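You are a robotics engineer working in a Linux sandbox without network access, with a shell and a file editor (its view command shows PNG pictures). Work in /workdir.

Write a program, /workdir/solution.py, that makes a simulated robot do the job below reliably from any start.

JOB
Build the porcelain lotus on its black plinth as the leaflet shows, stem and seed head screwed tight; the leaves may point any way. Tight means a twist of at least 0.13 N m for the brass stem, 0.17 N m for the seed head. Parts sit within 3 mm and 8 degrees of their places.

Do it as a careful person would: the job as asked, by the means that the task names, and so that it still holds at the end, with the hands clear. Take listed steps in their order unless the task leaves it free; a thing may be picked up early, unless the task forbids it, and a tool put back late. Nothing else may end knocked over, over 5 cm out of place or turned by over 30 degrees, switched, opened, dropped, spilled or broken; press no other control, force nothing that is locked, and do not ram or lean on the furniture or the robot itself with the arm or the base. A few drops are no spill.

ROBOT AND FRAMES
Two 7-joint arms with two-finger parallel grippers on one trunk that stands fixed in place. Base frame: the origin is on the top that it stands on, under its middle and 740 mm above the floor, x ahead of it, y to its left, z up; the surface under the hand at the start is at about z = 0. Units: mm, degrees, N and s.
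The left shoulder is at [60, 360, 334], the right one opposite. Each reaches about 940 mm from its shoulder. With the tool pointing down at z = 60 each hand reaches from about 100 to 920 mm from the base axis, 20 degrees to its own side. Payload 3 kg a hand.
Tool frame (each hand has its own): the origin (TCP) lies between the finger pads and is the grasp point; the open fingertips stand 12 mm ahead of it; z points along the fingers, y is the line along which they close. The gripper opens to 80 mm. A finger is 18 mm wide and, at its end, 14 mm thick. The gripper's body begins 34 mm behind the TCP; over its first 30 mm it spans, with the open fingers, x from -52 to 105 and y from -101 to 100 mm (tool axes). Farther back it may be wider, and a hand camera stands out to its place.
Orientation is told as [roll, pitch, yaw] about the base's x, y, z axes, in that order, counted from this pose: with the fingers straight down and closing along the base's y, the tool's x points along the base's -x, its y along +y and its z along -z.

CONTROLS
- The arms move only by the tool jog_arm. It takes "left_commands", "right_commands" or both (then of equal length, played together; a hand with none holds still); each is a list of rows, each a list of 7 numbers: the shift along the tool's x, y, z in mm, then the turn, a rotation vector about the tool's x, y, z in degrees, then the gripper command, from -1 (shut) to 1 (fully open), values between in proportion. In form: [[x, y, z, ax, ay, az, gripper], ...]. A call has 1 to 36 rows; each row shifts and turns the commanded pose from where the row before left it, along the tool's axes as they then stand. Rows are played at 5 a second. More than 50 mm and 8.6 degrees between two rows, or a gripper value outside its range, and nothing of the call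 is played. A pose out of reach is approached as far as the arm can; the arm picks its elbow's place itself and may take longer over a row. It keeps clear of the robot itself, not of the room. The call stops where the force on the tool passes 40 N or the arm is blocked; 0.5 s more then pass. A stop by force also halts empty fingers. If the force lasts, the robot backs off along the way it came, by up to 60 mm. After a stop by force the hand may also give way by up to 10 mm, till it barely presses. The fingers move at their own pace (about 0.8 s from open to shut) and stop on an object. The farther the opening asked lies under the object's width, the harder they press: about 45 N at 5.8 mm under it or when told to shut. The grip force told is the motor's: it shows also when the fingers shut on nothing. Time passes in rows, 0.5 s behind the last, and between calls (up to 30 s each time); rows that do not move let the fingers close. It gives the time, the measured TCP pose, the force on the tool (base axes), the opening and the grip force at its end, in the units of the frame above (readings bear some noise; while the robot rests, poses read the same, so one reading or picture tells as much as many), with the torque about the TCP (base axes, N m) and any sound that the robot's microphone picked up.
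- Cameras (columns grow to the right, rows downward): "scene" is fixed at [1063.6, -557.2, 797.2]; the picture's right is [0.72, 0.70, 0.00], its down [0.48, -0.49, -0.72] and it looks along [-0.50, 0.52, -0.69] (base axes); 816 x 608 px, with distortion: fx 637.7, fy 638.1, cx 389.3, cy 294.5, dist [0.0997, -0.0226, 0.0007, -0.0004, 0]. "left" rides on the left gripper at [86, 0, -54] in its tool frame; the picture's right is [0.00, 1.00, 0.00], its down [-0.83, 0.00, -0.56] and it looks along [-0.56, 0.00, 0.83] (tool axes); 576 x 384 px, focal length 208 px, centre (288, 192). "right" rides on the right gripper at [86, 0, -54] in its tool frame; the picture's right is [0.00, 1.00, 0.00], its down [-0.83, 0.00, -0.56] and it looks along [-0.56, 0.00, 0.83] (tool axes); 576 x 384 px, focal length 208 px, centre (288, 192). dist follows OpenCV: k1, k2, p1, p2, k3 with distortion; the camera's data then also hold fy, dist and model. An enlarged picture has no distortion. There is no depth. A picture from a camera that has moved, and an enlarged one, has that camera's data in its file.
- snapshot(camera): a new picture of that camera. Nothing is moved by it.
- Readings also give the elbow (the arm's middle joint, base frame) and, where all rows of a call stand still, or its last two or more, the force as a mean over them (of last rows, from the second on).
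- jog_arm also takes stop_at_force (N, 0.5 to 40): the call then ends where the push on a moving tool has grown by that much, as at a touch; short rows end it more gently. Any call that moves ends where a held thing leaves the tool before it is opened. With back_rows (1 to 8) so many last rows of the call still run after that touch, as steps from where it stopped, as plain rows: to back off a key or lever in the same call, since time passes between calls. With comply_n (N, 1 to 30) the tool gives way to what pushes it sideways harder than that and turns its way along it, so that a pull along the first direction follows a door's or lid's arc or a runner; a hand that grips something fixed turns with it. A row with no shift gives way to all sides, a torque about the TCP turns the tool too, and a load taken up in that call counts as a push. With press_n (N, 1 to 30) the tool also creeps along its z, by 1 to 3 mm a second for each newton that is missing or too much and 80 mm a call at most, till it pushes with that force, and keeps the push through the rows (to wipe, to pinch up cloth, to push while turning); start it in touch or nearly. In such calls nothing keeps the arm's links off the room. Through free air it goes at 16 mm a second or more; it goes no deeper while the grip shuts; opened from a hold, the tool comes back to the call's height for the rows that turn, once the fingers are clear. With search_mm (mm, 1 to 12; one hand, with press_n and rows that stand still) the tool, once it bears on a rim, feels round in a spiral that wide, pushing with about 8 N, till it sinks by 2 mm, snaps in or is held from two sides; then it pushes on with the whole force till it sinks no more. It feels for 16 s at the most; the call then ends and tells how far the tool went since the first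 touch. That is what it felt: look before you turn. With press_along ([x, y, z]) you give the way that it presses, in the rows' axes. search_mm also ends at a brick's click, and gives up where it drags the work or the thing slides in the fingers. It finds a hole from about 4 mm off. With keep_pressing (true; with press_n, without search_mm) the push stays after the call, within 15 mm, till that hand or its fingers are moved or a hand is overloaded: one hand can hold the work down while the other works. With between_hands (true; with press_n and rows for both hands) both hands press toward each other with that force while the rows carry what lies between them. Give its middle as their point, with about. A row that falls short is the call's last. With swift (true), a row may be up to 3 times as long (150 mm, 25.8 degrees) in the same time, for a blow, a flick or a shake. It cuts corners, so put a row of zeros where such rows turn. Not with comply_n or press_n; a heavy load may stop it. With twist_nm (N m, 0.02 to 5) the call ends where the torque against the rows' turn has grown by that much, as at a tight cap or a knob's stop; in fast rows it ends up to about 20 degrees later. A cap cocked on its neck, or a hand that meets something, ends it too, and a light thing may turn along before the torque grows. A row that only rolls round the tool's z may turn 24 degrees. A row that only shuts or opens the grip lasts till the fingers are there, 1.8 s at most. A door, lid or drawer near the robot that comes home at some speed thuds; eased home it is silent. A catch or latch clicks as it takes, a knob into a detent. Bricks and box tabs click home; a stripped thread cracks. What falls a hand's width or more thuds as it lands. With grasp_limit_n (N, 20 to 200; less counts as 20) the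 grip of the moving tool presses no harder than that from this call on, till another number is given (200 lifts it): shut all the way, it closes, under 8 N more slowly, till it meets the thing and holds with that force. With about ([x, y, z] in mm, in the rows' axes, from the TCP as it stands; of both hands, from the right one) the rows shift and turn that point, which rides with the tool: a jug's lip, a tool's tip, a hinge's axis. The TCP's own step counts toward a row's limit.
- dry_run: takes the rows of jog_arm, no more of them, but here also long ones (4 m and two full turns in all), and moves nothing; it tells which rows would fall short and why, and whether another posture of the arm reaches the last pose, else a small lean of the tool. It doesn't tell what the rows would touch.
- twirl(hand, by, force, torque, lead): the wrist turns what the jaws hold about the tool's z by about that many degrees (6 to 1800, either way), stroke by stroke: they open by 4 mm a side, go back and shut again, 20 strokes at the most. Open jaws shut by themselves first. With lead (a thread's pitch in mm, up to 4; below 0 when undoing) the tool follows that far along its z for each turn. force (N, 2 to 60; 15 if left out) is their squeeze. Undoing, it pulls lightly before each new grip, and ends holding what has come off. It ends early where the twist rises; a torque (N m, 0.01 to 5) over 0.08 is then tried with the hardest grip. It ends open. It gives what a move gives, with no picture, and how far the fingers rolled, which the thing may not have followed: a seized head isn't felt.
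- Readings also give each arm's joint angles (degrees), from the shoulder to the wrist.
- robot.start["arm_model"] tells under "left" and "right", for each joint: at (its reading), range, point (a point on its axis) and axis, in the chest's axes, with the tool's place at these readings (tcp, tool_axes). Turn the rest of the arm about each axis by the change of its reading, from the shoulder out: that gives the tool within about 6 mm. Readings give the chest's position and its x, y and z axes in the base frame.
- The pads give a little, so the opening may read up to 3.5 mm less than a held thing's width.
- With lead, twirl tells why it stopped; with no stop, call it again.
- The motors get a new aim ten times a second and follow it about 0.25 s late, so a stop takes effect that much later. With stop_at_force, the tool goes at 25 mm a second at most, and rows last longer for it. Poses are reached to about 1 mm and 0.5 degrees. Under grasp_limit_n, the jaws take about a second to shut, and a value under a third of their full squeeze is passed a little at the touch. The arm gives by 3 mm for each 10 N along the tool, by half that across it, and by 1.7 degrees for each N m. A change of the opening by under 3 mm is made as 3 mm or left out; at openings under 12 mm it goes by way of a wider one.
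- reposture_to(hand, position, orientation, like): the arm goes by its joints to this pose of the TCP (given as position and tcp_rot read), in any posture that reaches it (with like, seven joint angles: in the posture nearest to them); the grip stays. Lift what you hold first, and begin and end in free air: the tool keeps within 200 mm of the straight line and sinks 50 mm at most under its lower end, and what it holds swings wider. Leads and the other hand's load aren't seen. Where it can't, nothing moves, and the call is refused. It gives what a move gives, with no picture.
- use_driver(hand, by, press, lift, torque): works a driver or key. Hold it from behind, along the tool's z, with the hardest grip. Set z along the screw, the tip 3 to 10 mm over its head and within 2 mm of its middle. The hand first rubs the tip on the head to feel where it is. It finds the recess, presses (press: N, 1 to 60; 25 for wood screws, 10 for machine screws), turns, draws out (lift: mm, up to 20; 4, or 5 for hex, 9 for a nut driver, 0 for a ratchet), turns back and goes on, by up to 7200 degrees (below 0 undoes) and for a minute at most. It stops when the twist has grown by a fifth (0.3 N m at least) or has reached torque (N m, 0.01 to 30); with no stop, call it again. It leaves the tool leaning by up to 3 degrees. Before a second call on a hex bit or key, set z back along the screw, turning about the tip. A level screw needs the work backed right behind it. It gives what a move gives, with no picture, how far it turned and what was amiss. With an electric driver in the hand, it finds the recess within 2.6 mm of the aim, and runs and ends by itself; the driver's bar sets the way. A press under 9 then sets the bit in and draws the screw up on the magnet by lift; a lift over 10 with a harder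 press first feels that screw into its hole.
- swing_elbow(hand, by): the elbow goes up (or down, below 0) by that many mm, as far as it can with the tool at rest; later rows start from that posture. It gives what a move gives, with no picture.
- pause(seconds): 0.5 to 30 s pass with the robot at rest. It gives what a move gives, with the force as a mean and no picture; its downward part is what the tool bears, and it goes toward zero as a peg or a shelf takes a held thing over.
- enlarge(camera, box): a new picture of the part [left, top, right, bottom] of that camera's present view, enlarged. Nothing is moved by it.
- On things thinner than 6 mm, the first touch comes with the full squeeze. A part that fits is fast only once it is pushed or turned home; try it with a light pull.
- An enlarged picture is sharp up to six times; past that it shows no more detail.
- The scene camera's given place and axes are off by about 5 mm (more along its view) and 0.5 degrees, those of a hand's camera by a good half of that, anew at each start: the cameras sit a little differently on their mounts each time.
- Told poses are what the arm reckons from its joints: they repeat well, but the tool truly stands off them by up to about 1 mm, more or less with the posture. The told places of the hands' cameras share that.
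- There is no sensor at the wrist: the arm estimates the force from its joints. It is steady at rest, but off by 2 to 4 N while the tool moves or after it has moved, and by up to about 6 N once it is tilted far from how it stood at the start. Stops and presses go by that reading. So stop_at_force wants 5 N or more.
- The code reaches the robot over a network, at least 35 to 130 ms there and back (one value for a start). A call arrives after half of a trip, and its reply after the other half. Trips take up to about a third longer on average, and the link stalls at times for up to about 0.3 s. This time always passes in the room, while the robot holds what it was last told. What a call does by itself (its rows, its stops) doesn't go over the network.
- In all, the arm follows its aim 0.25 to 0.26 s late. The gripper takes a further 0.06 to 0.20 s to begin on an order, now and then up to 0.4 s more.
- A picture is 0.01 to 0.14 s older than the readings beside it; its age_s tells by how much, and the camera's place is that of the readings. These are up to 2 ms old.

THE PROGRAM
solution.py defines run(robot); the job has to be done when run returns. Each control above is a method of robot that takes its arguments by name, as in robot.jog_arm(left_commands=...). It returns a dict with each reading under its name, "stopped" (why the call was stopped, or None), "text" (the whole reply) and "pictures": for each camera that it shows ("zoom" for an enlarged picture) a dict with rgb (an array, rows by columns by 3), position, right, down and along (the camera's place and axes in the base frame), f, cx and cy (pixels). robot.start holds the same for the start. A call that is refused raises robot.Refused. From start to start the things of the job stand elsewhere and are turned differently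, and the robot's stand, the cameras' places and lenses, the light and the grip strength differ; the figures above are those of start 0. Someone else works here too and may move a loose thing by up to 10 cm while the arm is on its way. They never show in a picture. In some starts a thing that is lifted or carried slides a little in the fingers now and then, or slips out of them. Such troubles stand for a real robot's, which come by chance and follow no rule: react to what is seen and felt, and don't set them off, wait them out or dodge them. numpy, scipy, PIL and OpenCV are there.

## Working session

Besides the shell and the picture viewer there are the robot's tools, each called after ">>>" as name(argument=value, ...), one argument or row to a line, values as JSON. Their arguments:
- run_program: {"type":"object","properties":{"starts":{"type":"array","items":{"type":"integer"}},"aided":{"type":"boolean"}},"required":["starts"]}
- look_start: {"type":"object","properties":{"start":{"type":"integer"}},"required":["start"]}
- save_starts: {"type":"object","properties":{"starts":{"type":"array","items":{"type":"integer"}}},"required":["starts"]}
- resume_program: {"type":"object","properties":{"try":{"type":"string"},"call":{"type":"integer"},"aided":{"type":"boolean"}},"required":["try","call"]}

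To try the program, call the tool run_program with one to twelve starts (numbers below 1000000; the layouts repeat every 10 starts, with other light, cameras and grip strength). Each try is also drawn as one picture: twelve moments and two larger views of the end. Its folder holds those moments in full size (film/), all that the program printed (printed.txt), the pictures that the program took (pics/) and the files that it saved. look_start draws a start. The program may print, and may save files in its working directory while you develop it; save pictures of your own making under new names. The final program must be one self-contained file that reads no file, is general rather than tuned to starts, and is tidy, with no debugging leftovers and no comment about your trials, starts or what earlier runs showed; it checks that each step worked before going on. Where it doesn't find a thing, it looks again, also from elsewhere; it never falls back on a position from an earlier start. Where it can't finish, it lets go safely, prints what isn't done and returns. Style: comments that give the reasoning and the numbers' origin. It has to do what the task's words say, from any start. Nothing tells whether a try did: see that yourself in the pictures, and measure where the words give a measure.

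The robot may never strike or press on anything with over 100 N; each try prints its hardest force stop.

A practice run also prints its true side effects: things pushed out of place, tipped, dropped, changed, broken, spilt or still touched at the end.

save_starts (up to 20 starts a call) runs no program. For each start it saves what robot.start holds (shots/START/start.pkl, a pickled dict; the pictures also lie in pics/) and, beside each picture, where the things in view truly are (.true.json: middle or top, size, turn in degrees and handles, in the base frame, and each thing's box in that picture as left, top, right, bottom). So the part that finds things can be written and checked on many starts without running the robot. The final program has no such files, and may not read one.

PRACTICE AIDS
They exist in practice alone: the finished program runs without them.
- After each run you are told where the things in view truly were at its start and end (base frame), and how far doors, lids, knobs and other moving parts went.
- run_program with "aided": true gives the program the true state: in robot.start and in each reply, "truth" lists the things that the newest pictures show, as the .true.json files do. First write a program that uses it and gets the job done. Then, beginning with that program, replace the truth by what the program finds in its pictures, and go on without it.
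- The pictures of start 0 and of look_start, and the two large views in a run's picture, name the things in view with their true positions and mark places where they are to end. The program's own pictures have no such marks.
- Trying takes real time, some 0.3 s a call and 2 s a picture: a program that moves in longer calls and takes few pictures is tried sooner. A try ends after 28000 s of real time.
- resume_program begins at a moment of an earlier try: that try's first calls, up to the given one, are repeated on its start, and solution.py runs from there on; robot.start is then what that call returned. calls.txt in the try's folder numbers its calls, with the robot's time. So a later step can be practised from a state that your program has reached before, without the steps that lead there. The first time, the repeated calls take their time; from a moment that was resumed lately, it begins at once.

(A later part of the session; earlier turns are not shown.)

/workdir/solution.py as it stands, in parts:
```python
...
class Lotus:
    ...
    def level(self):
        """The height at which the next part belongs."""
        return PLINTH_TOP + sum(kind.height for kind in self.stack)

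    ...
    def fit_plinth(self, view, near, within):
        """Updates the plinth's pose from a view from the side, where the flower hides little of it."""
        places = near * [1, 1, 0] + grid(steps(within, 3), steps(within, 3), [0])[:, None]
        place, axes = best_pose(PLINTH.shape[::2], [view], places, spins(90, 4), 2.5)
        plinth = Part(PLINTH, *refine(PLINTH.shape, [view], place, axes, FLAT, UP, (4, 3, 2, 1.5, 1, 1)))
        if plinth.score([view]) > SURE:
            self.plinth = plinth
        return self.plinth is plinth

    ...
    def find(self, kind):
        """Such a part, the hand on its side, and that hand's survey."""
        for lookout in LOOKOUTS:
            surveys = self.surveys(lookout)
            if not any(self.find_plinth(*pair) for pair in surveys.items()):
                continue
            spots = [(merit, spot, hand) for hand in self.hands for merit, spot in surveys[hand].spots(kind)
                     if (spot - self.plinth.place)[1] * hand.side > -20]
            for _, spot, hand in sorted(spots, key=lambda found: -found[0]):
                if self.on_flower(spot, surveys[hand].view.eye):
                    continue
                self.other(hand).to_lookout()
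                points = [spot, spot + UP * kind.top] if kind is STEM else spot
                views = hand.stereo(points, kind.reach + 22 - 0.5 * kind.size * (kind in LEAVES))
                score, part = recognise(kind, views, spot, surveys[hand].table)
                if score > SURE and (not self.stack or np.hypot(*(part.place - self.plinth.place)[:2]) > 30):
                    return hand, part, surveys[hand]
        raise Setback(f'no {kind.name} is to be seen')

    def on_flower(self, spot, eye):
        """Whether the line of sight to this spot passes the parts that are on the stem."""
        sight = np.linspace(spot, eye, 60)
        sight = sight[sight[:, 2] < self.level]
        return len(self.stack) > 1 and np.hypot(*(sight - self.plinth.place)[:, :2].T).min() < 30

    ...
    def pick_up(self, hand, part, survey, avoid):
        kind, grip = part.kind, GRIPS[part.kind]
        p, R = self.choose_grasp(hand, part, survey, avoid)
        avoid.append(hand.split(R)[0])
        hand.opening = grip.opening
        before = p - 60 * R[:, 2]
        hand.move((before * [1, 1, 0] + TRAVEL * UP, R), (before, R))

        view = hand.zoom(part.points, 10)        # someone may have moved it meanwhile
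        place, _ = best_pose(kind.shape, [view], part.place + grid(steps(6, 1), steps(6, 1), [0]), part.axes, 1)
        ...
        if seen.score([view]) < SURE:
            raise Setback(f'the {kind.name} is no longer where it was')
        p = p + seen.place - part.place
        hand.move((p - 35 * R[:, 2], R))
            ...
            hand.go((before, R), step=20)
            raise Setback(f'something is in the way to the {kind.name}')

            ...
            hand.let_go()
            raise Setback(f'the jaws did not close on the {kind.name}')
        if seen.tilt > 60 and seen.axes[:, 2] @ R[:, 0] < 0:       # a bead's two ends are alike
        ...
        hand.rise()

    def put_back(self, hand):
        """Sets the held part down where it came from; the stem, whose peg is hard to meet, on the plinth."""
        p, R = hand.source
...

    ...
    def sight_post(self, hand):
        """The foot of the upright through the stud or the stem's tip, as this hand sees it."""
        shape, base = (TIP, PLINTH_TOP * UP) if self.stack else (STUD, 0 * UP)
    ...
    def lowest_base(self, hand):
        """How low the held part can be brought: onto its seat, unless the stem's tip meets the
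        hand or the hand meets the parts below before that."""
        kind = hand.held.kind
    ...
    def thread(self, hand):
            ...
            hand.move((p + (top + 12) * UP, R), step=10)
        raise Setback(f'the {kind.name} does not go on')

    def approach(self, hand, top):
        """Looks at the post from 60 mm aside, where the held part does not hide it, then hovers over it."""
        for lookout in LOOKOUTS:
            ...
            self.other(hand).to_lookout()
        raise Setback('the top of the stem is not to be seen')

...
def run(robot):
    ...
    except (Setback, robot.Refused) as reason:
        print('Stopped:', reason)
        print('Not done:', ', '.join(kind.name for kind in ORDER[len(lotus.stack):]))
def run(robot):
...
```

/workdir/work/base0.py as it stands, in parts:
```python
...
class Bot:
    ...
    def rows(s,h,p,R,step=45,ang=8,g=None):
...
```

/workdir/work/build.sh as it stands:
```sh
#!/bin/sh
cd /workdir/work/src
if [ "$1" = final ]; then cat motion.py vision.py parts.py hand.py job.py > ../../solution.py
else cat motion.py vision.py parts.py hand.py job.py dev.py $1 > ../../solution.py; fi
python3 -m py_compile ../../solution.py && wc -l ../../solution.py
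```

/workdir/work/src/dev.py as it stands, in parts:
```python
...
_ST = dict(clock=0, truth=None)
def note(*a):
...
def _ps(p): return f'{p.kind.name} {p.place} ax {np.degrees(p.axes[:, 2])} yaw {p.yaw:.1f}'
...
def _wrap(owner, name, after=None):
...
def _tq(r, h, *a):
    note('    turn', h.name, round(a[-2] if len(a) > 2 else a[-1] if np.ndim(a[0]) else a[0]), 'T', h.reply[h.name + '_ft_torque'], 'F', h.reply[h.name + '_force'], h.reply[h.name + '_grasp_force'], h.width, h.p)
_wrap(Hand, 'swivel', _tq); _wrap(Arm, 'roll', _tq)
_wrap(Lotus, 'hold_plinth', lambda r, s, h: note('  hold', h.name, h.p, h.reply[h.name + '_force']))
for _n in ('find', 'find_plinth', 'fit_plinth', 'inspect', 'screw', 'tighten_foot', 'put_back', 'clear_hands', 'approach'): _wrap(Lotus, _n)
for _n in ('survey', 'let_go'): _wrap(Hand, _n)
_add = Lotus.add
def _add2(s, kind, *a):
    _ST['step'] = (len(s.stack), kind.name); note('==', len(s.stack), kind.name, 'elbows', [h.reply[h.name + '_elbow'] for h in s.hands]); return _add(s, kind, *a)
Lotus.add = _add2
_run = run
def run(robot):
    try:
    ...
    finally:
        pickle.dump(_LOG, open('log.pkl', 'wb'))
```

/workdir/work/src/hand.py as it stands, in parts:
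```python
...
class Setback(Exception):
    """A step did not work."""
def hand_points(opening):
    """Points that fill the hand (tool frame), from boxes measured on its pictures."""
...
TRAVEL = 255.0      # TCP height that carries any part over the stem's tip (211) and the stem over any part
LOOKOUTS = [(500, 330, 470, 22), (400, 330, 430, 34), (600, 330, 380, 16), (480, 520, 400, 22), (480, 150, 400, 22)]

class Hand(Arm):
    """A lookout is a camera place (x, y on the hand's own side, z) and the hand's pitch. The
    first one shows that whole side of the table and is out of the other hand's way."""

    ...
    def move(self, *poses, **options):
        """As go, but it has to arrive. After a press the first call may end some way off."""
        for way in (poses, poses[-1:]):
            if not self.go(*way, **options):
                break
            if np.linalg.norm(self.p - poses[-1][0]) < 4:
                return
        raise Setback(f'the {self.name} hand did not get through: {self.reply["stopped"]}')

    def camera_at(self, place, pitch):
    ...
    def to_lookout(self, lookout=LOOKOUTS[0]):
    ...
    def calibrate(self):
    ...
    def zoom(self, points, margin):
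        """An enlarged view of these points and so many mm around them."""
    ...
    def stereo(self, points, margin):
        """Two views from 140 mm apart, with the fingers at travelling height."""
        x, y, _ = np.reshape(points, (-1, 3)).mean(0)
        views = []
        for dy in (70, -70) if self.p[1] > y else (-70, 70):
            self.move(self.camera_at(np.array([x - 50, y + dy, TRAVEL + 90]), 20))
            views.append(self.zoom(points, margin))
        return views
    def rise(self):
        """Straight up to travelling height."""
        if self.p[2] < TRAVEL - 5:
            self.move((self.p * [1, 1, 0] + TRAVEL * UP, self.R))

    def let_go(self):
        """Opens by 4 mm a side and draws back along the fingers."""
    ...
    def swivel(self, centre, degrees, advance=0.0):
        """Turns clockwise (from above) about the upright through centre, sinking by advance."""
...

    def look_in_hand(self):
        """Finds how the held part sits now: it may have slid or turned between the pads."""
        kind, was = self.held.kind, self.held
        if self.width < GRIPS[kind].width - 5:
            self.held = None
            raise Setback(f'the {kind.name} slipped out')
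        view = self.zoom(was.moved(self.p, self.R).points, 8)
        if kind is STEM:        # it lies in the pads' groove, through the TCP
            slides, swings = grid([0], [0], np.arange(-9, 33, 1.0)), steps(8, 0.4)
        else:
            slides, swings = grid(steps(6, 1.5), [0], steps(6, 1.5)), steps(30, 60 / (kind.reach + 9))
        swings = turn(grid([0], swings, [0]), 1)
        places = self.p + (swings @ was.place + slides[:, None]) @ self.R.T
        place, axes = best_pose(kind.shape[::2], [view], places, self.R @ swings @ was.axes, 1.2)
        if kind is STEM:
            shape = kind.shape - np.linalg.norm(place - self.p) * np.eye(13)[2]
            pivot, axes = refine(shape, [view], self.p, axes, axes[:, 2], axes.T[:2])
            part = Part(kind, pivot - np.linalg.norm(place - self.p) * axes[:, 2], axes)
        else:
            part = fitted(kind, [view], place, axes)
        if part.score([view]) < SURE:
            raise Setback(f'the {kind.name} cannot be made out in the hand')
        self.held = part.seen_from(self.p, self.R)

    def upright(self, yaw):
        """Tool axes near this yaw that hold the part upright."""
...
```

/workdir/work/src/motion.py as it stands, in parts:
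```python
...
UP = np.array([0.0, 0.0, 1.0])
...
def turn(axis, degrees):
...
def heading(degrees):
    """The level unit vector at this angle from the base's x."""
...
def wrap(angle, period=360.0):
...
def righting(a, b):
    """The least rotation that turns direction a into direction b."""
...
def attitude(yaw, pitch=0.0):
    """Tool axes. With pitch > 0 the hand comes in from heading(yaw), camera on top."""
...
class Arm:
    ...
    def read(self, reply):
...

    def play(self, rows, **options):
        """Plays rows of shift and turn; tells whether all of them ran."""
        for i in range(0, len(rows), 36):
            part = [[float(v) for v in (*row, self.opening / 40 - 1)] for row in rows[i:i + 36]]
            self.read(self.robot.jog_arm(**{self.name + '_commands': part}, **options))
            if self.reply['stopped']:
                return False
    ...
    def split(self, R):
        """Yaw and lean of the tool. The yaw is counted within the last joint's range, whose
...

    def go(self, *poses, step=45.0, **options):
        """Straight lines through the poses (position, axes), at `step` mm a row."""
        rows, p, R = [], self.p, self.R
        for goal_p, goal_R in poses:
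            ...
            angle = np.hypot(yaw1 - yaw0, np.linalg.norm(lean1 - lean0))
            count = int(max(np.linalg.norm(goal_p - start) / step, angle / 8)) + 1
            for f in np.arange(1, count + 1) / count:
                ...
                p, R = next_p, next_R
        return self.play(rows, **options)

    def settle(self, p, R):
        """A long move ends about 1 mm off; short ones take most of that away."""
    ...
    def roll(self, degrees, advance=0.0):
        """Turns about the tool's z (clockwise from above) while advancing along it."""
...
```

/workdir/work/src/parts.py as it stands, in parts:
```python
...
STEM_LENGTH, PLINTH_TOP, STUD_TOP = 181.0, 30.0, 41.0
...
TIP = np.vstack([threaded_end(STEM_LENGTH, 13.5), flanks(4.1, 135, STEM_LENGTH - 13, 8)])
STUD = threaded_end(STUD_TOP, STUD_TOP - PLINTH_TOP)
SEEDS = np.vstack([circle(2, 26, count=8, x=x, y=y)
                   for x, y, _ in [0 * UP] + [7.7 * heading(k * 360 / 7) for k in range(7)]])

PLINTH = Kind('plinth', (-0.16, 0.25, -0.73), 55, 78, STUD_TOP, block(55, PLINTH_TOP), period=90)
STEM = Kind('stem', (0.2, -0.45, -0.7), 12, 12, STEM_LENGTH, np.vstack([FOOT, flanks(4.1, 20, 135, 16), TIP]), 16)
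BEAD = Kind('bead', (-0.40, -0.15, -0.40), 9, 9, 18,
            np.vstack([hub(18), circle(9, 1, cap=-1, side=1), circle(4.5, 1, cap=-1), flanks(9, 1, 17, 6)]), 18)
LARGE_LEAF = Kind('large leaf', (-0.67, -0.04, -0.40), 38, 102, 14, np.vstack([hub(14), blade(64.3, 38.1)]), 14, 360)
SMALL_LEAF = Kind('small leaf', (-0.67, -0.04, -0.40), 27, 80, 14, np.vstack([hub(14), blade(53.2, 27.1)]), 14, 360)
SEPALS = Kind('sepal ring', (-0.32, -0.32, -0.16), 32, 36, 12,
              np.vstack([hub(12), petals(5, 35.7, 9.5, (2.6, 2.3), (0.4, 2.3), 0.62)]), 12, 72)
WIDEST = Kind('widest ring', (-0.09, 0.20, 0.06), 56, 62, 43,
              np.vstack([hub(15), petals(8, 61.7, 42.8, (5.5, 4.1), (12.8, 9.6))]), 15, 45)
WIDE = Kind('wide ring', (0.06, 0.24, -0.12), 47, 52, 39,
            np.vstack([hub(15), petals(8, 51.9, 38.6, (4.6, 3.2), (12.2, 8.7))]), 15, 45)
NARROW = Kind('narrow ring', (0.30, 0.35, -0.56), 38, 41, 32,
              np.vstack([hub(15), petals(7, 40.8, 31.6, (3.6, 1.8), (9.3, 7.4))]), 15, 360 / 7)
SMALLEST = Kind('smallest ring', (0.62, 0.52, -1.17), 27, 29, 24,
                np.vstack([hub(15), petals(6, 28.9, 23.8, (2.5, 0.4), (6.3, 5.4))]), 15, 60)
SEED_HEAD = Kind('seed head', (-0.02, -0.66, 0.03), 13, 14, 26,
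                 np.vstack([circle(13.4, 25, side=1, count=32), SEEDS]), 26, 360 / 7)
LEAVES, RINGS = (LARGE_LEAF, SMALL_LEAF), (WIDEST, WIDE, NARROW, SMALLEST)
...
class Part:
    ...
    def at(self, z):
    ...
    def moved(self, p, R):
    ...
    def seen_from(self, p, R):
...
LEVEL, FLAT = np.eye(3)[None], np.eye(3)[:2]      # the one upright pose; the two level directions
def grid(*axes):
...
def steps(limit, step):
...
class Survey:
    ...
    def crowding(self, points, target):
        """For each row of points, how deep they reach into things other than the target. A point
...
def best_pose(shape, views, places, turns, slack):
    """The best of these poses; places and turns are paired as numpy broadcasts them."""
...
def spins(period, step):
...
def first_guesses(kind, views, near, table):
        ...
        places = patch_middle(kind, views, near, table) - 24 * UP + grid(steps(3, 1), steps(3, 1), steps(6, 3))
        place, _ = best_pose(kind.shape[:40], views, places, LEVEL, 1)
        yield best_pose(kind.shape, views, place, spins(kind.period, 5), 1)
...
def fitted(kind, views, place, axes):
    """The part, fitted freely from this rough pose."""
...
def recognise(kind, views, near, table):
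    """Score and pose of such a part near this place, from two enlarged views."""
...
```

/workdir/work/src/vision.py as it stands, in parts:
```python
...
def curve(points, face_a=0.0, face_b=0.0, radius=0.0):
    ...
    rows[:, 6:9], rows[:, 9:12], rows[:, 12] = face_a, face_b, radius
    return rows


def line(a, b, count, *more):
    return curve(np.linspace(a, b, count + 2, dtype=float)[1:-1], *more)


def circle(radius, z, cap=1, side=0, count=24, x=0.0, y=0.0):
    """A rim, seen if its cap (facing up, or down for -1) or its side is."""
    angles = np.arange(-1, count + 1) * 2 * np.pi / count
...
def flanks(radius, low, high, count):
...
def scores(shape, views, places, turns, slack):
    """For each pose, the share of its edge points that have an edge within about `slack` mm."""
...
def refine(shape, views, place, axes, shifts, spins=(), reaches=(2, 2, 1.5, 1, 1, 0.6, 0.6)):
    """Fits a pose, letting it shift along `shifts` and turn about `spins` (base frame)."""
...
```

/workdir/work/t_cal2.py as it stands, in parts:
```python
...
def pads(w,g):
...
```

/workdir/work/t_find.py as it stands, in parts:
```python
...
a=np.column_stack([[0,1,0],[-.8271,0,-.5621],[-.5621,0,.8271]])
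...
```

```bash
cd /workdir/work && cp -r src src_v1 && python3 - <<'E'
import re
def sub(f, a, b):
    s=open(f).read(); assert s.count(a)==1,(f,a,s.count(a)); open(f,'w').write(s.replace(a,b))
f='src/motion.py'
sub(f,'''    def play(self, rows, **options):
        """Plays rows of shift and turn; tells whether all of them ran."""
        for i in range(0, len(rows), 36):
            part = [[float(v) for v in (*row, self.opening / 40 - 1)] for row in rows[i:i + 36]]
            self.read(self.robot.jog_arm(**{self.name + '_commands': part}, **options))
''','''    def commands(self, rows):
        return {self.name + '_commands': [[float(v) for v in (*row, self.opening / 40 - 1)] for row in rows]}

    def play(self, rows, **options):
        """Plays rows of shift and turn; tells whether all of them ran."""
        for i in range(0, len(rows), 36):
            self.read(self.robot.jog_arm(**self.commands(rows[i:i + 36]), **options))
''')
sub(f,'''    def go(self, *poses, step=45.0, **options):
        """Straight lines through the poses (position, axes), at `step` mm a row."""
''','''    def rows(self, poses, step, swing):
        """Straight lines through the poses (position, axes), at most `step` mm and `swing` degrees a row."""
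''')
sub(f,'angle / 8)) + 1','angle / swing)) + 1')
sub(f,'''        return self.play(rows, **options)

    def settle''','''        return rows

    def go(self, *poses, step=45.0, **options):
        return self.play(self.rows(poses, step, 8), **options)

    def reaches(self, *poses):
        return 'every row is in reach' in self.robot.dry_run(**self.commands(self.rows(poses, 120, 24)))['text']

    def settle''')
f='src/parts.py'
sub(f,'''SEEDS = np.vstack([circle(2, 26, count=8, x=x, y=y)
                   for x, y, _ in [0 * UP] + [7.7 * heading(k * 360 / 7) for k in range(7)]])
''','''POD = np.vstack([circle(13.4, 26, side=1, count=32), circle(13.2, 13, cap=-1, side=1), flanks(13.2, 13, 25, 4),
                 circle(7.6, 0, cap=-1, side=1, count=16), circle(4.2, 0, cap=-1, count=12)])
SEEDS = np.vstack([circle(2.1, 26.9, count=8, x=x, y=y)
                   for x, y, _ in [0 * UP] + [7.85 * heading(k * 360 / 7) for k in range(7)]])
''')
sub(f,'''13, 14, 26,
                 np.vstack([circle(13.4, 25, side=1, count=32), SEEDS]), 26, 360 / 7)''','''13, 14, 26, np.vstack([POD, SEEDS]), 26, 360 / 7)''')
sub(f,'best_pose(kind.shape[:40], views','best_pose(POD, views')
f='src/hand.py'
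sub(f,'''        """As go, but it has to arrive. After a press the first call may end some way off."""
        for way in (poses, poses[-1:]):
            if not self.go(*way, **options):
                break
            if np.linalg.norm(self.p - poses[-1][0]) < 4:
                return
        raise Setback(f'the {self.name} hand did not get through: {self.reply["stopped"]}')
''','''        """As go, but it has to arrive. After a press, or with the arm folded up, a call may end short."""
        for _ in range(3):
            if not self.go(*poses, **options) and 'blocked' not in self.reply['stopped']:
                break
            if np.linalg.norm(self.p - poses[-1][0]) < 4:
                return
            if not self.reply['stopped']:
                poses = poses[-1:]
        raise Setback(f'the {self.name} hand did not get through: {self.reply["stopped"]}')
''')
sub(f,'''        """Two views from 140 mm apart, with the fingers at travelling height."""
        x, y, _ = np.reshape(points, (-1, 3)).mean(0)
        views = []
        for dy in (70, -70) if self.p[1] > y else (-70, 70):
            self.move(self.camera_at(np.array([x - 50, y + dy, TRAVEL + 90]), 20))
''','''        """Two views from 140 mm apart, with the fingers at travelling height. The arm cannot fold
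        to bring the camera nearer than x = 340, so from there it looks back."""
        x, y, _ = np.reshape(points, (-1, 3)).mean(0)
        views, pitch = [], np.interp(x, [290, 390], [45, 20])
        for dy in (70, -70) if self.p[1] > y else (-70, 70):
            self.move(self.camera_at(np.array([max(x - 50, 340), y + dy, TRAVEL + 95]), pitch))
''')
s=open(f).read(); a=s.index('    def look_in_hand'); b=s.index('    def upright')
s=s[:a]+'''    def look_in_hand(self):
        """Finds how the held part sits now: it may have slid or turned between the pads."""
        kind = self.held.kind
        if self.width < GRIPS[kind].width - 5:
            self.held = None
            raise Setback(f'the {kind.name} slipped out')
        was = self.held.moved(self.p, self.R)
        view = self.zoom(was.points, 8)
        part = stem_in_hand(view, was, self.p, self.R) if kind is STEM else part_in_hand(view, was, self.p, self.R)
        if part.score([view]) < SURE:
            raise Setback(f'the {kind.name} cannot be made out in the hand')
        self.held = part.seen_from(self.p, self.R)

    def look_at(self, near):
        """An upright part that stands within 5 mm of this one, at any yaw."""
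        kind, view = near.kind, self.zoom(near.points, 8)
        places = near.place + grid(steps(5, 1), steps(5, 1), [0])[:, None]
        place, axes = best_pose(kind.shape[::2], [view], places, spins(kind.period, 4), 1)
        part = Part(kind, *refine(kind.shape, [view], place, axes, np.eye(3), UP if kind.period else ()))
        if part.score([view]) < SURE:
            raise Setback(f'the {kind.name} is no longer where it was')
        return part

'''+s[b:]
open(f,'w').write(s)
open('src/parts.py','a').write('''

def part_in_hand(view, was, p, R):
    """A held part, which can slide along the pads and swing about the line between them. Tilted
    the other way a round top looks much the same, so the old pose competes with the search."""
    slides = grid(steps(6, 1.5), [0], steps(6, 1.5)) @ R.T
    swings = turn(np.outer(steps(30, 60 / (was.kind.reach + 9)), R[:, 1]), 1)
    found = best_pose(was.kind.shape[::2], [view], p + swings @ (was.place - p) + slides[:, None], swings @ was.axes, 1.2)
    return max((fitted(was.kind, [view], *guess) for guess in ((was.place, was.axes), found)), key=lambda part: part.score([view]))


def stem_in_hand(view, was, p, R):
    """The held stem, which lies in the pads' groove. The camera tells its slide only to 3 mm, so
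    a smaller change than twice that is not believed."""
    length, swings = (p - was.place) @ was.axes[:, 2], turn(np.outer(steps(8, 0.4), R[:, 1]), 1) @ was.axes
    place, _ = best_pose(STEM.shape[::2], [view], p - (length + np.arange(-9, 33.0))[:, None, None] * swings[:, :, 2], swings, 1.2)
    if abs(np.linalg.norm(place - p) - length) > 6:
        length = np.linalg.norm(place - p)
    shape = STEM.shape - length * np.eye(13)[2]         # with its origin at the TCP
    _, axes = refine(shape, [view], *best_pose(shape, [view], p, swings, 1), (), was.axes.T[:2])
    return Part(STEM, p - length * axes[:, 2], axes)
''')
E
cat > src/job.py <<'E'


# ---------------------------------------------------------------- the job

@dataclass
class Grip:
    height: float           # of the TCP over the part's underside; the fingertips stay off its petals or stalk
    pitches: tuple          # of the hand against the part's axis, best first
    width: float            # what the jaws read on it
    opening: float          # for the approach
    force: float = 200      # no limit


FIRM = 32       # N; the pads then slip on the stem's foot or the seed head at about twice the twist asked for
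# At a pitch of 40 degrees the stem passes the palm, so low parts can be brought near their seats.
GRIPS = {STEM: Grip(155, (0, 40), 8, 30), BEAD: Grip(17.5, (40, 25, 0), 17, 32),
         LARGE_LEAF: Grip(17.5, (40, 25, 0), 17, 32), SMALL_LEAF: Grip(17.5, (40, 25, 0), 17, 32),
         SEPALS: Grip(17.5, (0, 15, 30), 17, 26), WIDEST: Grip(20.5, (0, 14), 17, 25),
         WIDE: Grip(20.5, (0, 14), 17, 25), NARROW: Grip(22.5, (0, 14), 17, 24),
         SMALLEST: Grip(26, (0, 20), 57, 70, 20),       # too tight for fingers inside: by two opposite tips
         SEED_HEAD: Grip(24, (0, 40), 26, 40, FIRM)}

ORDER = (STEM, BEAD, LARGE_LEAF, BEAD, SMALL_LEAF, BEAD, SEPALS, WIDEST, WIDE, NARROW, SMALLEST, SEED_HEAD)
PETAL_YAWS = {SEPALS: 90, WIDEST: 0, WIDE: 22.5, NARROW: 90, SMALLEST: 0}      # the leaflet's view from above
DRAG = {SEPALS: 0, WIDEST: 0, WIDE: 0, NARROW: 0, SMALLEST: 0}
TURNS, LEAD = {STEM: 4, SEED_HEAD: 6}, 1.25        # from resting on the thread to its stop; M8
FIRST_TURN = 45     # degrees that make a thread catch, so that the part can be let go
TIP_TOP = PLINTH_TOP + STEM_LENGTH
SURE = 0.4          # a part that is there scores 0.45 to 0.9, a wrong guess under 0.35
PECKS = [0 * UP] * 2 + [r * heading(a) for r in (1.2, 2.4) for a in range(0, 360, 60)]


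class Lotus:
    def __init__(self, robot):
        self.hands = [Hand(robot, 'right'), Hand(robot, 'left')]
        self.plinth, self.stack = None, []      # the stack holds the parts that sit, in the plinth's frame

    def other(self, hand):
        return self.hands[hand is self.hands[0]]

    @property
    def level(self):
        """The height at which the next part belongs."""
        return PLINTH_TOP + sum(kind.height for kind in self.stack)

    # ------------------------------------------------ finding

    def fit_plinth(self, view, near, within):
        """Updates the plinth's pose from a view from the side, where the flower hides little of it."""
        places = near * [1, 1, 0] + grid(steps(within, 3), steps(within, 3), [0])[:, None]
        place, axes = best_pose(PLINTH.shape[::2], [view], places, spins(90, 4), 2.5)
        plinth = Part(PLINTH, *refine(PLINTH.shape, [view], place, axes, FLAT, UP, (4, 3, 2, 1.5, 1, 1)))
        if plinth.score([view]) > SURE:
            self.plinth = plinth
        return self.plinth is plinth

    def find_plinth(self, hand, survey):
        return any(self.fit_plinth(hand.zoom(spot, 110), spot, 30) for _, spot in survey.spots(PLINTH)[:2])

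    def surveys(self, lookout):
        """What both hands see from this lookout."""
        for hand in self.hands:
            hand.to_lookout()
        surveys = {}
        for hand in self.hands:
            hand.to_lookout(lookout)
            surveys[hand] = hand.survey()
        return surveys

    def find(self, kind):
        """Such a part, the hand on its side, and that hand's survey."""
        for lookout in LOOKOUTS:
            surveys = self.surveys(lookout)
            if not any(self.find_plinth(*pair) for pair in surveys.items()):
                continue
            spots = [(merit, spot, hand) for hand in self.hands for merit, spot in surveys[hand].spots(kind)
                     if (spot - self.plinth.place)[1] * hand.side > -20]
            for _, spot, hand in sorted(spots, key=lambda found: -found[0]):
                if self.on_flower(spot, surveys[hand].view.eye):
                    continue
                self.other(hand).to_lookout()
                points = [spot, spot + UP * kind.top] if kind is STEM else spot
                views = hand.stereo(points, kind.reach + 22 - 0.5 * kind.size * (kind in LEAVES))
                score, part = recognise(kind, views, spot, surveys[hand].table)
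                if score > SURE and np.hypot(*(part.place - self.plinth.place)[:2]) > 12:
                    return hand, part, surveys[hand]
        raise Setback(f'no {kind.name} is to be seen')

    def on_flower(self, spot, eye):
        """Whether the line of sight to this spot passes the parts that are on the stem."""
        sight = np.linspace(spot, eye, 60)
        sight = sight[sight[:, 2] < self.level]
        return len(self.stack) > 1 and np.hypot(*(sight - self.plinth.place)[:, :2].T).min() < 30

    # ------------------------------------------------ picking up

    def grasps(self, part):
        """TCP poses that hold the part so that it can go on the stem, each with a cost."""
        grip, kind = GRIPS[part.kind], part.kind
        if part.tilt > 60:      # a bead on its side: from above, with its bore along the tool's x
            yaw = np.degrees(np.arctan2(part.axes[1, 2], part.axes[0, 2]))
            return [(0, part.at(9) + 3 * UP, attitude(yaw + way)) for way in (0, 180)]
        yaws = (part.yaw + steps(30, 10) if kind in LEAVES else           # the blade lies under the hand
                part.yaw + np.arange(30, 360, 60) if kind is SMALLEST else np.arange(0, 360, 10))
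        return [(100 * rank + 0.6 * abs(yaw - part.yaw) * (kind in LEAVES),
                 part.at(grip.height + 0.14 * max(pitch - grip.pitches[0], 0) * (kind in PETAL_YAWS)),
                 righting(UP, part.axes[:, 2]) @ attitude(yaw, pitch))
                for rank, pitch in enumerate(grip.pitches) for yaw in yaws]

    def choose_grasp(self, hand, part, survey, avoid):
        """The grasp in reach whose way in and out is the clearest, with the wrist well inside its range."""
        points, choices = hand_points(GRIPS[part.kind].opening), []
        for cost, p, R in self.grasps(part):
            way = p + np.array([0 * UP, -20 * R[:, 2], -60 * R[:, 2], 90 * UP])
            body = way[:, None] + points @ R.T
            radius, z = np.hypot(*(body - self.plinth.place)[..., :2].T), body[..., 2].T
            flower = np.sum((z < TIP_TOP + 15) & (radius < np.where(z < 125, 115, 75))) * bool(self.stack)
            yaw, lean = hand.split(R)
            bearing = np.degrees(np.arctan2(p[1] - 360 * hand.side, p[0] - 60))        # from the shoulder
            wrist = way[2] * [1, 1, 0] + TRAVEL * UP - 210 * R[:, 2] - [60, 360 * hand.side, 334]
            strain = 100 * (max(abs(yaw - bearing + 45 * hand.side) - 140, 0)          # joint 7: 164 either way
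                            + max(np.linalg.norm(wrist) - 735, 0))                     # stretched at 780
            cost += survey.crowding(body, part).sum() + 50 * flower + strain
            cost += 0.2 * abs(yaw - 0.8 * np.linalg.norm(lean) * hand.side)
            cost += 300 * sum(abs(wrap(yaw - before)) < 15 for before in avoid)
            choices.append((cost, p, R))
        for _, p, R in sorted(choices, key=lambda choice: choice[0]):
            before = p - 60 * R[:, 2]
            if hand.reaches((aloft(before), R), (before, R), (p, R), (aloft(p), R)):
                return p, R
        raise Setback(f'the {part.kind.name} is out of reach')

    def pick_up(self, hand, part, survey, avoid):
        kind, grip = part.kind, GRIPS[part.kind]
        p, R = self.choose_grasp(hand, part, survey, avoid)
        avoid.append(hand.split(R)[0])
        hand.opening = grip.opening
        before = p - 60 * R[:, 2]
        hand.move((aloft(before), R))
        hand.move((before, R))

        view = hand.zoom(part.points, 10)        # someone may have moved it meanwhile
        place, _ = best_pose(kind.shape, [view], part.place + grid(steps(6, 1), steps(6, 1), [0]), part.axes, 1)
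        seen = Part(kind, *refine(kind.shape, [view], place, part.axes, FLAT, UP if kind.period else ()))
        if seen.score([view]) < SURE:
            raise Setback(f'the {kind.name} is no longer where it was')
        p = p + seen.place - part.place
        hand.move((p - 35 * R[:, 2], R))
        if not (hand.go((p - 3 * R[:, 2], R), stop_at_force=10) and hand.settle(p, R)):
            hand.go((before, R), step=20)
            raise Setback(f'something is in the way to the {kind.name}')

        hand.grip(0, grasp_limit_n=grip.force)
        if abs(hand.width - grip.width) > 4:
            hand.let_go()
            raise Setback(f'the jaws did not close on the {kind.name}')
        if seen.tilt > 60 and seen.axes[:, 2] @ R[:, 0] < 0:       # a bead's two ends are alike
            seen = Part(kind, seen.at(kind.height), seen.axes @ turn([1, 0, 0], 180))
        hand.held, hand.source = seen.seen_from(hand.p, hand.R), (hand.p, hand.R)
        hand.held.place[1] -= hand.held.at(min(grip.height, kind.top))[1]      # the jaws centre it
        hand.move((hand.p + 20 * UP, hand.R), step=10)
        hand.rise()

    def put_back(self, hand):
        """Sets the held part down where it came from; the stem, whose peg is hard to meet, on the plinth."""
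        p, R = hand.source
        if hand.held.kind is STEM:
            R = hand.upright(0)
            p = self.plinth.at(PLINTH_TOP - 5) + [0, 33 * hand.side, 0] - R @ hand.held.place
        hand.rise()
        hand.move((aloft(p), R))
        hand.move((p + 35 * UP, R))
        for _ in range(3):
            if hand.go((p, R), stop_at_force=7) or 'blocked' not in hand.reply['stopped']:
                break
        hand.let_go()

    # ------------------------------------------------ threading

    def threading_axes(self, hand):
        """Tool axes that hold the part upright and turned as it is to sit. The leaves point ahead,
        which leaves both sides free for a hand to hold the plinth."""
        kind, axis = hand.held.kind, hand.held.axes[:, 2]
        yaw = 0.8 * np.degrees(np.arctan2(axis[0], -axis[2])) * hand.side      # a leaning hand comes from its own side
        if kind in LEAVES or kind in PETAL_YAWS:
            wanted = 0 if kind in LEAVES else wrap(self.plinth.yaw, 90) + PETAL_YAWS[kind] + DRAG[kind]
            yaw += wrap(wanted - hand.held.moved(0, hand.upright(yaw)).yaw, kind.period)
        return hand.upright(yaw)

    def sight_post(self, hand):
        """The foot of the upright through the stud or the stem's tip, as this hand sees it."""
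        shape, base = (TIP, PLINTH_TOP * UP) if self.stack else (STUD, 0 * UP)
        view = hand.zoom(self.plinth.place + base + shape[0, 2] * UP, 22)
        places = self.plinth.place + base + grid(steps(8, 0.8), steps(8, 0.8), [0])
        place, axes = refine(shape, [view], *best_pose(shape, [view], places, LEVEL, 0.7), FLAT, reaches=(1, 1, 0.6, 0.4))
        if scores(shape, [view], place[None], LEVEL, 0.3)[0] > SURE:
            return place - base

    def approach(self, hand, top):
        """Looks at the post from 60 mm aside, where the held part does not hide it, then hovers over it."""
        for lookout in LOOKOUTS:
            R = self.threading_axes(hand)
            yaw, lean = hand.split(R)
            aside, steep = 60 * heading(yaw), attitude(yaw, min(np.linalg.norm(lean), 40))
            hand.move((aloft(self.plinth.place + aside), steep))
            hand.look_in_hand()
            hover = (top + 12) * UP - R @ hand.held.place
            hand.move((self.plinth.place + aside + hover, steep))
            post = self.sight_post(hand)
            if post is not None:
                self.plinth.place = post
                hand.move((post + hover, R))
                return
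            hand.rise()         # the plinth may have been moved
            hand.move((np.array([500, 330 * hand.side, TRAVEL + 60]), steep))
            self.other(hand).to_lookout(lookout)
            self.find_plinth(self.other(hand), self.other(hand).survey())
            self.other(hand).to_lookout()
        raise Setback('the top of the stem is not to be seen')

    def feel_foot(self, hand):
        """Touches the stud beside the foot's hole, which tells how far the stem hangs from the hand."""
        p, R = hand.p, hand.R
        hand.move((p + 6.5 * R[:, 1], R))
        if not hand.go((hand.p - 22 * UP, R), stop_at_force=7):
            hand.held.place = hand.held.at(STUD_TOP - hand.held.moved(hand.p, hand.R).place[2])
        hand.move((hand.p + 8 * UP, R), (p * [1, 1, 0] + (hand.p[2] + 8) * UP, R))

    def lowest_base(self, hand):
        """How low the held part can be brought: onto its seat, unless the stem's tip meets the
        hand or the hand meets the parts below before that."""
        kind = hand.held.kind
        if kind in TURNS:
            return self.level + TURNS[kind] * LEAD - 0.5 * (kind is SEED_HEAD)
        body = (hand_points(hand.width) - hand.held.place) @ hand.held.axes
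        radius, tops = np.hypot(body[:, 0], body[:, 1]), self.level + self.stack[-1].top - self.stack[-1].height
        return max(self.level, tops + 4 - body[radius > kind.size, 2].min(), TIP_TOP + 4 - body[radius < 6, 2].min(initial=TIP_TOP))

    def thread(self, hand):
        """Brings the held part down over the stud or the stem. A thread takes it only from about
        1 mm off, so after a miss the hand tries around the place that it sees."""
        kind = hand.held.kind
        top = TIP_TOP if self.stack else STUD_TOP
        for offset in PECKS:
            self.approach(hand, top)
            if kind is STEM:
                self.feel_foot(hand)
            hand.look_in_hand()
            R = self.threading_axes(hand)
            p, lowest = self.plinth.place + offset - R @ hand.held.place, self.lowest_base(hand)
            hand.settle(p + (top + 3) * UP, R)
            if kind in TURNS:
                hand.go((p + (lowest - 3) * UP, R), stop_at_force=7)
            else:
                hand.go((p + lowest * UP, R), stop_at_force=10)
            if hand.held.moved(hand.p, hand.R).place[2] < max((top + lowest) / 2, top - 9):
                return
            hand.move((p + (top + 12) * UP, R), step=10)
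        raise Setback(f'the {kind.name} does not go on')

    def put_on(self, kind, avoid):
        """Fetches such a part and leaves it on the stem. Gives the hand that did it."""
        hand, part, survey = self.find(kind)
        self.pick_up(hand, part, survey, avoid)
        self.thread(hand)
        if kind in TURNS:
            self.plinth.place = hand.held.moved(hand.p, hand.R).at(GRIPS[kind].height) * [1, 1, 0]
            hand.swivel(self.plinth.place, FIRST_TURN, FIRST_TURN * LEAD / 360)
        hand.let_go()
        return hand

    def side_view(self, hand, kind):
        """A view of the plinth and the stem, in which heights show against the plinth."""
        R = turn([1, 0, 0], -30 * hand.side) @ attitude(0, 20)
        hand.opening = 80.0
        hand.move((self.plinth.place + [-20, 230 * hand.side, 370] - R @ hand.lens_place, R))
        wanted = Part(kind, self.plinth.at(self.level), np.eye(3))
        return hand.zoom(np.vstack([self.plinth.points, wanted.points, wanted.at(kind.top + 25)]), 12)

    def inspect(self, hand, kind):
        """The pose of such a part on the stem; None if neither hand sees it there."""
        for hand in (hand, self.other(hand)):
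            self.other(hand).to_lookout()
            view = self.side_view(hand, kind)
            if not self.fit_plinth(view, self.plinth.place, 12):
                any(self.find_plinth(*pair) for pair in self.surveys(LOOKOUTS[0]).items())
                continue
            heights = np.arange(self.level - 6, self.level + 14 if kind in TURNS else TIP_TOP, 1.5)
            places = self.plinth.place + grid(steps(1, 1), [0], heights)[:, None]
            place, axes = best_pose(kind.shape[::2], [view], places, spins(kind.period, 4), 1.2)
            part = Part(kind, *refine(kind.shape, [view], place, axes, np.eye(3)[::2], UP if kind.period else ()))
            if part.score([view]) > SURE:
                return part

    # ------------------------------------------------ screwing

    def hold_plinth(self, hand):
        """The plinth is loose and would turn along. Both fingertips press on it, far apart, with the
        hand lying low under the other one: near the middle, or as near as the petals let the camera."""
        yaw, near = 65 * hand.side + wrap(self.plinth.yaw - 65 * hand.side, 90), 55 if self.stack else 28
        hand.opening = 68.0
        hand.move(*[(self.plinth.at(z) + r * heading(yaw), attitude(yaw, 69)) for r, z in ((150, 200), (90, 80), (near, 50))])
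        hand.play([[0] * 6] * 6, press_n=22, press_along=[float(v) for v in -UP @ hand.R], keep_pressing=True)

    def stroke(self, hand, part, degrees, sink):
        """Grips the part from above, turns it, and looks where it then stands."""
        grip, R = GRIPS[part.kind], attitude(135 - 85 * hand.side)      # 270 degrees from joint 7's other end
        hand.settle(part.at(grip.height), R)
        hand.grip(0, grasp_limit_n=FIRM)
        if abs(hand.width - grip.width) > 4:
            raise Setback(f'the jaws did not close on the {part.kind.name}')
        hand.roll(degrees, sink)
        hand.grip(grip.width + 14)
        hand.roll(-degrees)
        return hand.look_at(Part(part.kind, part.at(-sink), part.axes))

    def screw(self, hand, kind, height):
        """Screws the part down by this height, and then tight."""
        helper, grip, R = self.other(hand), GRIPS[kind], attitude(135 - 85 * hand.side)
        self.hold_plinth(helper)
        part = Part(kind, self.plinth.at(self.level + height), np.eye(3))
        hand.opening = grip.width + 14
        hand.move((aloft(part.place) + 10 * UP, R))
        hand.move((part.at(grip.height), R), stop_at_force=10)
        part = hand.look_at(part)
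        count = int(np.ceil((360 * height / LEAD + 25) / 270))
        for _ in range(count):
            part = self.stroke(hand, part, (360 * height / LEAD + 25) / count, height / count)
        if kind is STEM:
            hand.rise()
            self.tighten_foot(hand, part.place * [1, 1, 0])
        else:
            self.tighten_head(hand, part)
            hand.rise()
        helper.move((helper.p + 12 * UP, helper.R))
        helper.let_go()

    def tighten_foot(self, hand, post):
        """The pads slip on the 8 mm rod at about the twist asked for; on the 24 mm foot they give more."""
        yaw = 90 * hand.side + 12
        R = attitude(yaw, 68)
        p, back = post + (PLINTH_TOP + 16) * UP + 6.5 * heading(yaw), 45 * heading(yaw)
        hand.opening = 36.0
        hand.move((aloft(p + 2.7 * back), R), (p + back + 40 * UP, R), (p + back, R))
        for _ in range(3):
            hand.settle(p, R)
            hand.grip(0, grasp_limit_n=FIRM)
            if abs(hand.width - 24) > 4:
                raise Setback("the jaws did not close on the stem's foot")
            hand.swivel(post, 24)
            hand.grip(36)
        hand.move((p, R), (p + back, R), (p + back + 40 * UP, R), (aloft(p + 2.7 * back), R))

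    def tighten_head(self, hand, head):
        """The wrist's torque is too rough a gauge. The head is tight, and the stem with it, once
        the seeds stand still while the pads slip round it."""
        for _ in range(10):
            before, head = head, self.stroke(hand, head, 25, 0)
            if abs(wrap(head.yaw - before.yaw, SEED_HEAD.period)) < 3:
                return
            if abs(wrap(head.yaw - before.yaw + 25, SEED_HEAD.period)) < 5:       # it still runs free
                head = self.stroke(hand, head, 270, 0.5)
        raise Setback('the seed head does not come tight')

    # ------------------------------------------------ the whole

    def add(self, kind):
        """Puts the next part on. After each attempt, what is seen on the stem decides how to go on."""
        hand, part, avoid = self.hands[0], None, []
        for _ in range(6):
            done = kind not in TURNS
            try:
                if part is None:
                    hand = self.put_on(kind, avoid)
                if kind in TURNS:
                    height = part.place[2] - self.level + 1 if part else (TURNS[kind] - FIRST_TURN / 360) * LEAD
                    self.screw(hand, kind, max(height, 0))
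                    done = True
            except Setback as setback:
                print(setback)
                self.clear_hands()
            part = self.inspect(hand, kind)
            if done and part and abs(part.place[2] - self.level) < 4:
                return self.stack.append(kind)
        raise Setback(f'the {kind.name} could not be brought to its place')

    def clear_hands(self):
        for hand in self.hands:
            if hand.held is not None and hand.width > 3:
                self.put_back(hand)
            hand.held = None
            if hand.p[2] < TRAVEL - 5:
                hand.let_go()
        for hand in self.hands:
            hand.to_lookout()

    def build(self):
        for hand in self.hands:
            hand.calibrate()
        for kind in ORDER:
            self.add(kind)
        self.clear_hands()


def run(robot):
    lotus = Lotus(robot)
    try:
        lotus.build()
    except (Setback, robot.Refused) as reason:
        print('Stopped:', reason)
        print('Not done:', ', '.join(kind.name for kind in ORDER[len(lotus.stack):]))
E
python3 - <<'E'
def sub(f, a, b):
    s=open(f).read(); assert s.count(a)==1,(f,a,s.count(a)); open(f,'w').write(s.replace(a,b))
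f='/workdir/work/src/hand.py'
sub(f,'''

class Hand(Arm):''','''

def aloft(point):
    return point * [1, 1, 0] + TRAVEL * UP


class Hand(Arm):''')
sub(f,"self.move((self.p * [1, 1, 0] + TRAVEL * UP, self.R))","self.move((aloft(self.p), self.R))")
f='/workdir/work/src/dev.py'
sub(f,"for _n in ('find', 'find_plinth', 'fit_plinth', 'inspect', 'screw', 'tighten_foot', 'put_back', 'clear_hands', 'approach'): _wrap(Lotus, _n)\nfor _n in ('survey', 'let_go')",
 "_wrap(Lotus, 'feel_foot', lambda r, s, h: note('    felt', _ps(h.held)))\nfor _n in ('find', 'find_plinth', 'fit_plinth', 'inspect', 'screw', 'tighten_foot', 'tighten_head', 'put_back', 'clear_hands', 'approach'): _wrap(Lotus, _n)\nfor _n in ('survey', 'let_go', 'look_at')")
sub(f,"_wrap(Hand, 'swivel', _tq); _wrap(Arm, 'roll', _tq)","_wrap(Hand, 'swivel', _tq); _wrap(Arm, 'roll', lambda r, h, *a: a[0] > 0 and _tq(r, h, *a))")
sub(f,"_run = run\n","""def _all(tag):
    note('ALL', tag, ' '.join(f"{t['name'][:10].replace(' ', '_')}:{t['centre'][2]:.0f}/{t['yaw']:.0f}/{t['tilt']}" for t in _ST['truth'] or [] if abs(t['centre'][1]) < 130 and 'leaflet' not in t['name']))
_wrap(Lotus, 'side_view', lambda r, s, h, k: _all('inspect'))
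_wrap(Lotus, 'stroke', lambda r, s, *a: s.stack and _all('stroke'))
_run = run
""")
sub(f,"    _ST['step'] = (len(s.stack)","    pickle.dump(_LOG, open('log.pkl', 'wb'))\n    _ST['step'] = (len(s.stack)")
E
./build.sh && python3 t_find.py 2>&1 | tail -5
```

```text
1259 ../../solution.py
wide ring      10 mean [ 0.62  0.09 -0.5  -0.04  0.    0.87] max [1.7 1.4 0.5 0.6 0. ] min sc 0.82 wrong [(0.0, 'widest ring')]
narrow ring    10 mean [ 0.55 -0.04  0.07 -0.07 -0.03  0.82] max [1.9 1.4 0.7 0.4 0.3] min sc 0.79 wrong [(0.36, 'smallest ring')]
smallest ring  10 mean [ 0.57 -0.1  -0.   -0.22  0.    0.81] max [1.6 1.6 0.  0.8 0. ] min sc 0.78 wrong [(0.0, 'widest ring')]
seed head      10 mean [ 0.54 -0.13  0.   -0.05  0.    0.76] max [1.7 1.4 0.  0.5 0. ] min sc 0.67 wrong [(0.0, 'widest ring')]
{'cal': 0.18, 'survey': 0.02, 'spots': 0.08, 'stem': 0.21, 'bead': 0.19, 'large leaf': 0.23, 'small leaf': 0.24, 'sepal ring': 0.18, 'widest ring': 0.2, 'wide ring': 0.22, 'narrow ring': 0.23, 'smallest ring': 0.19, 'seed head': 0.08}
```

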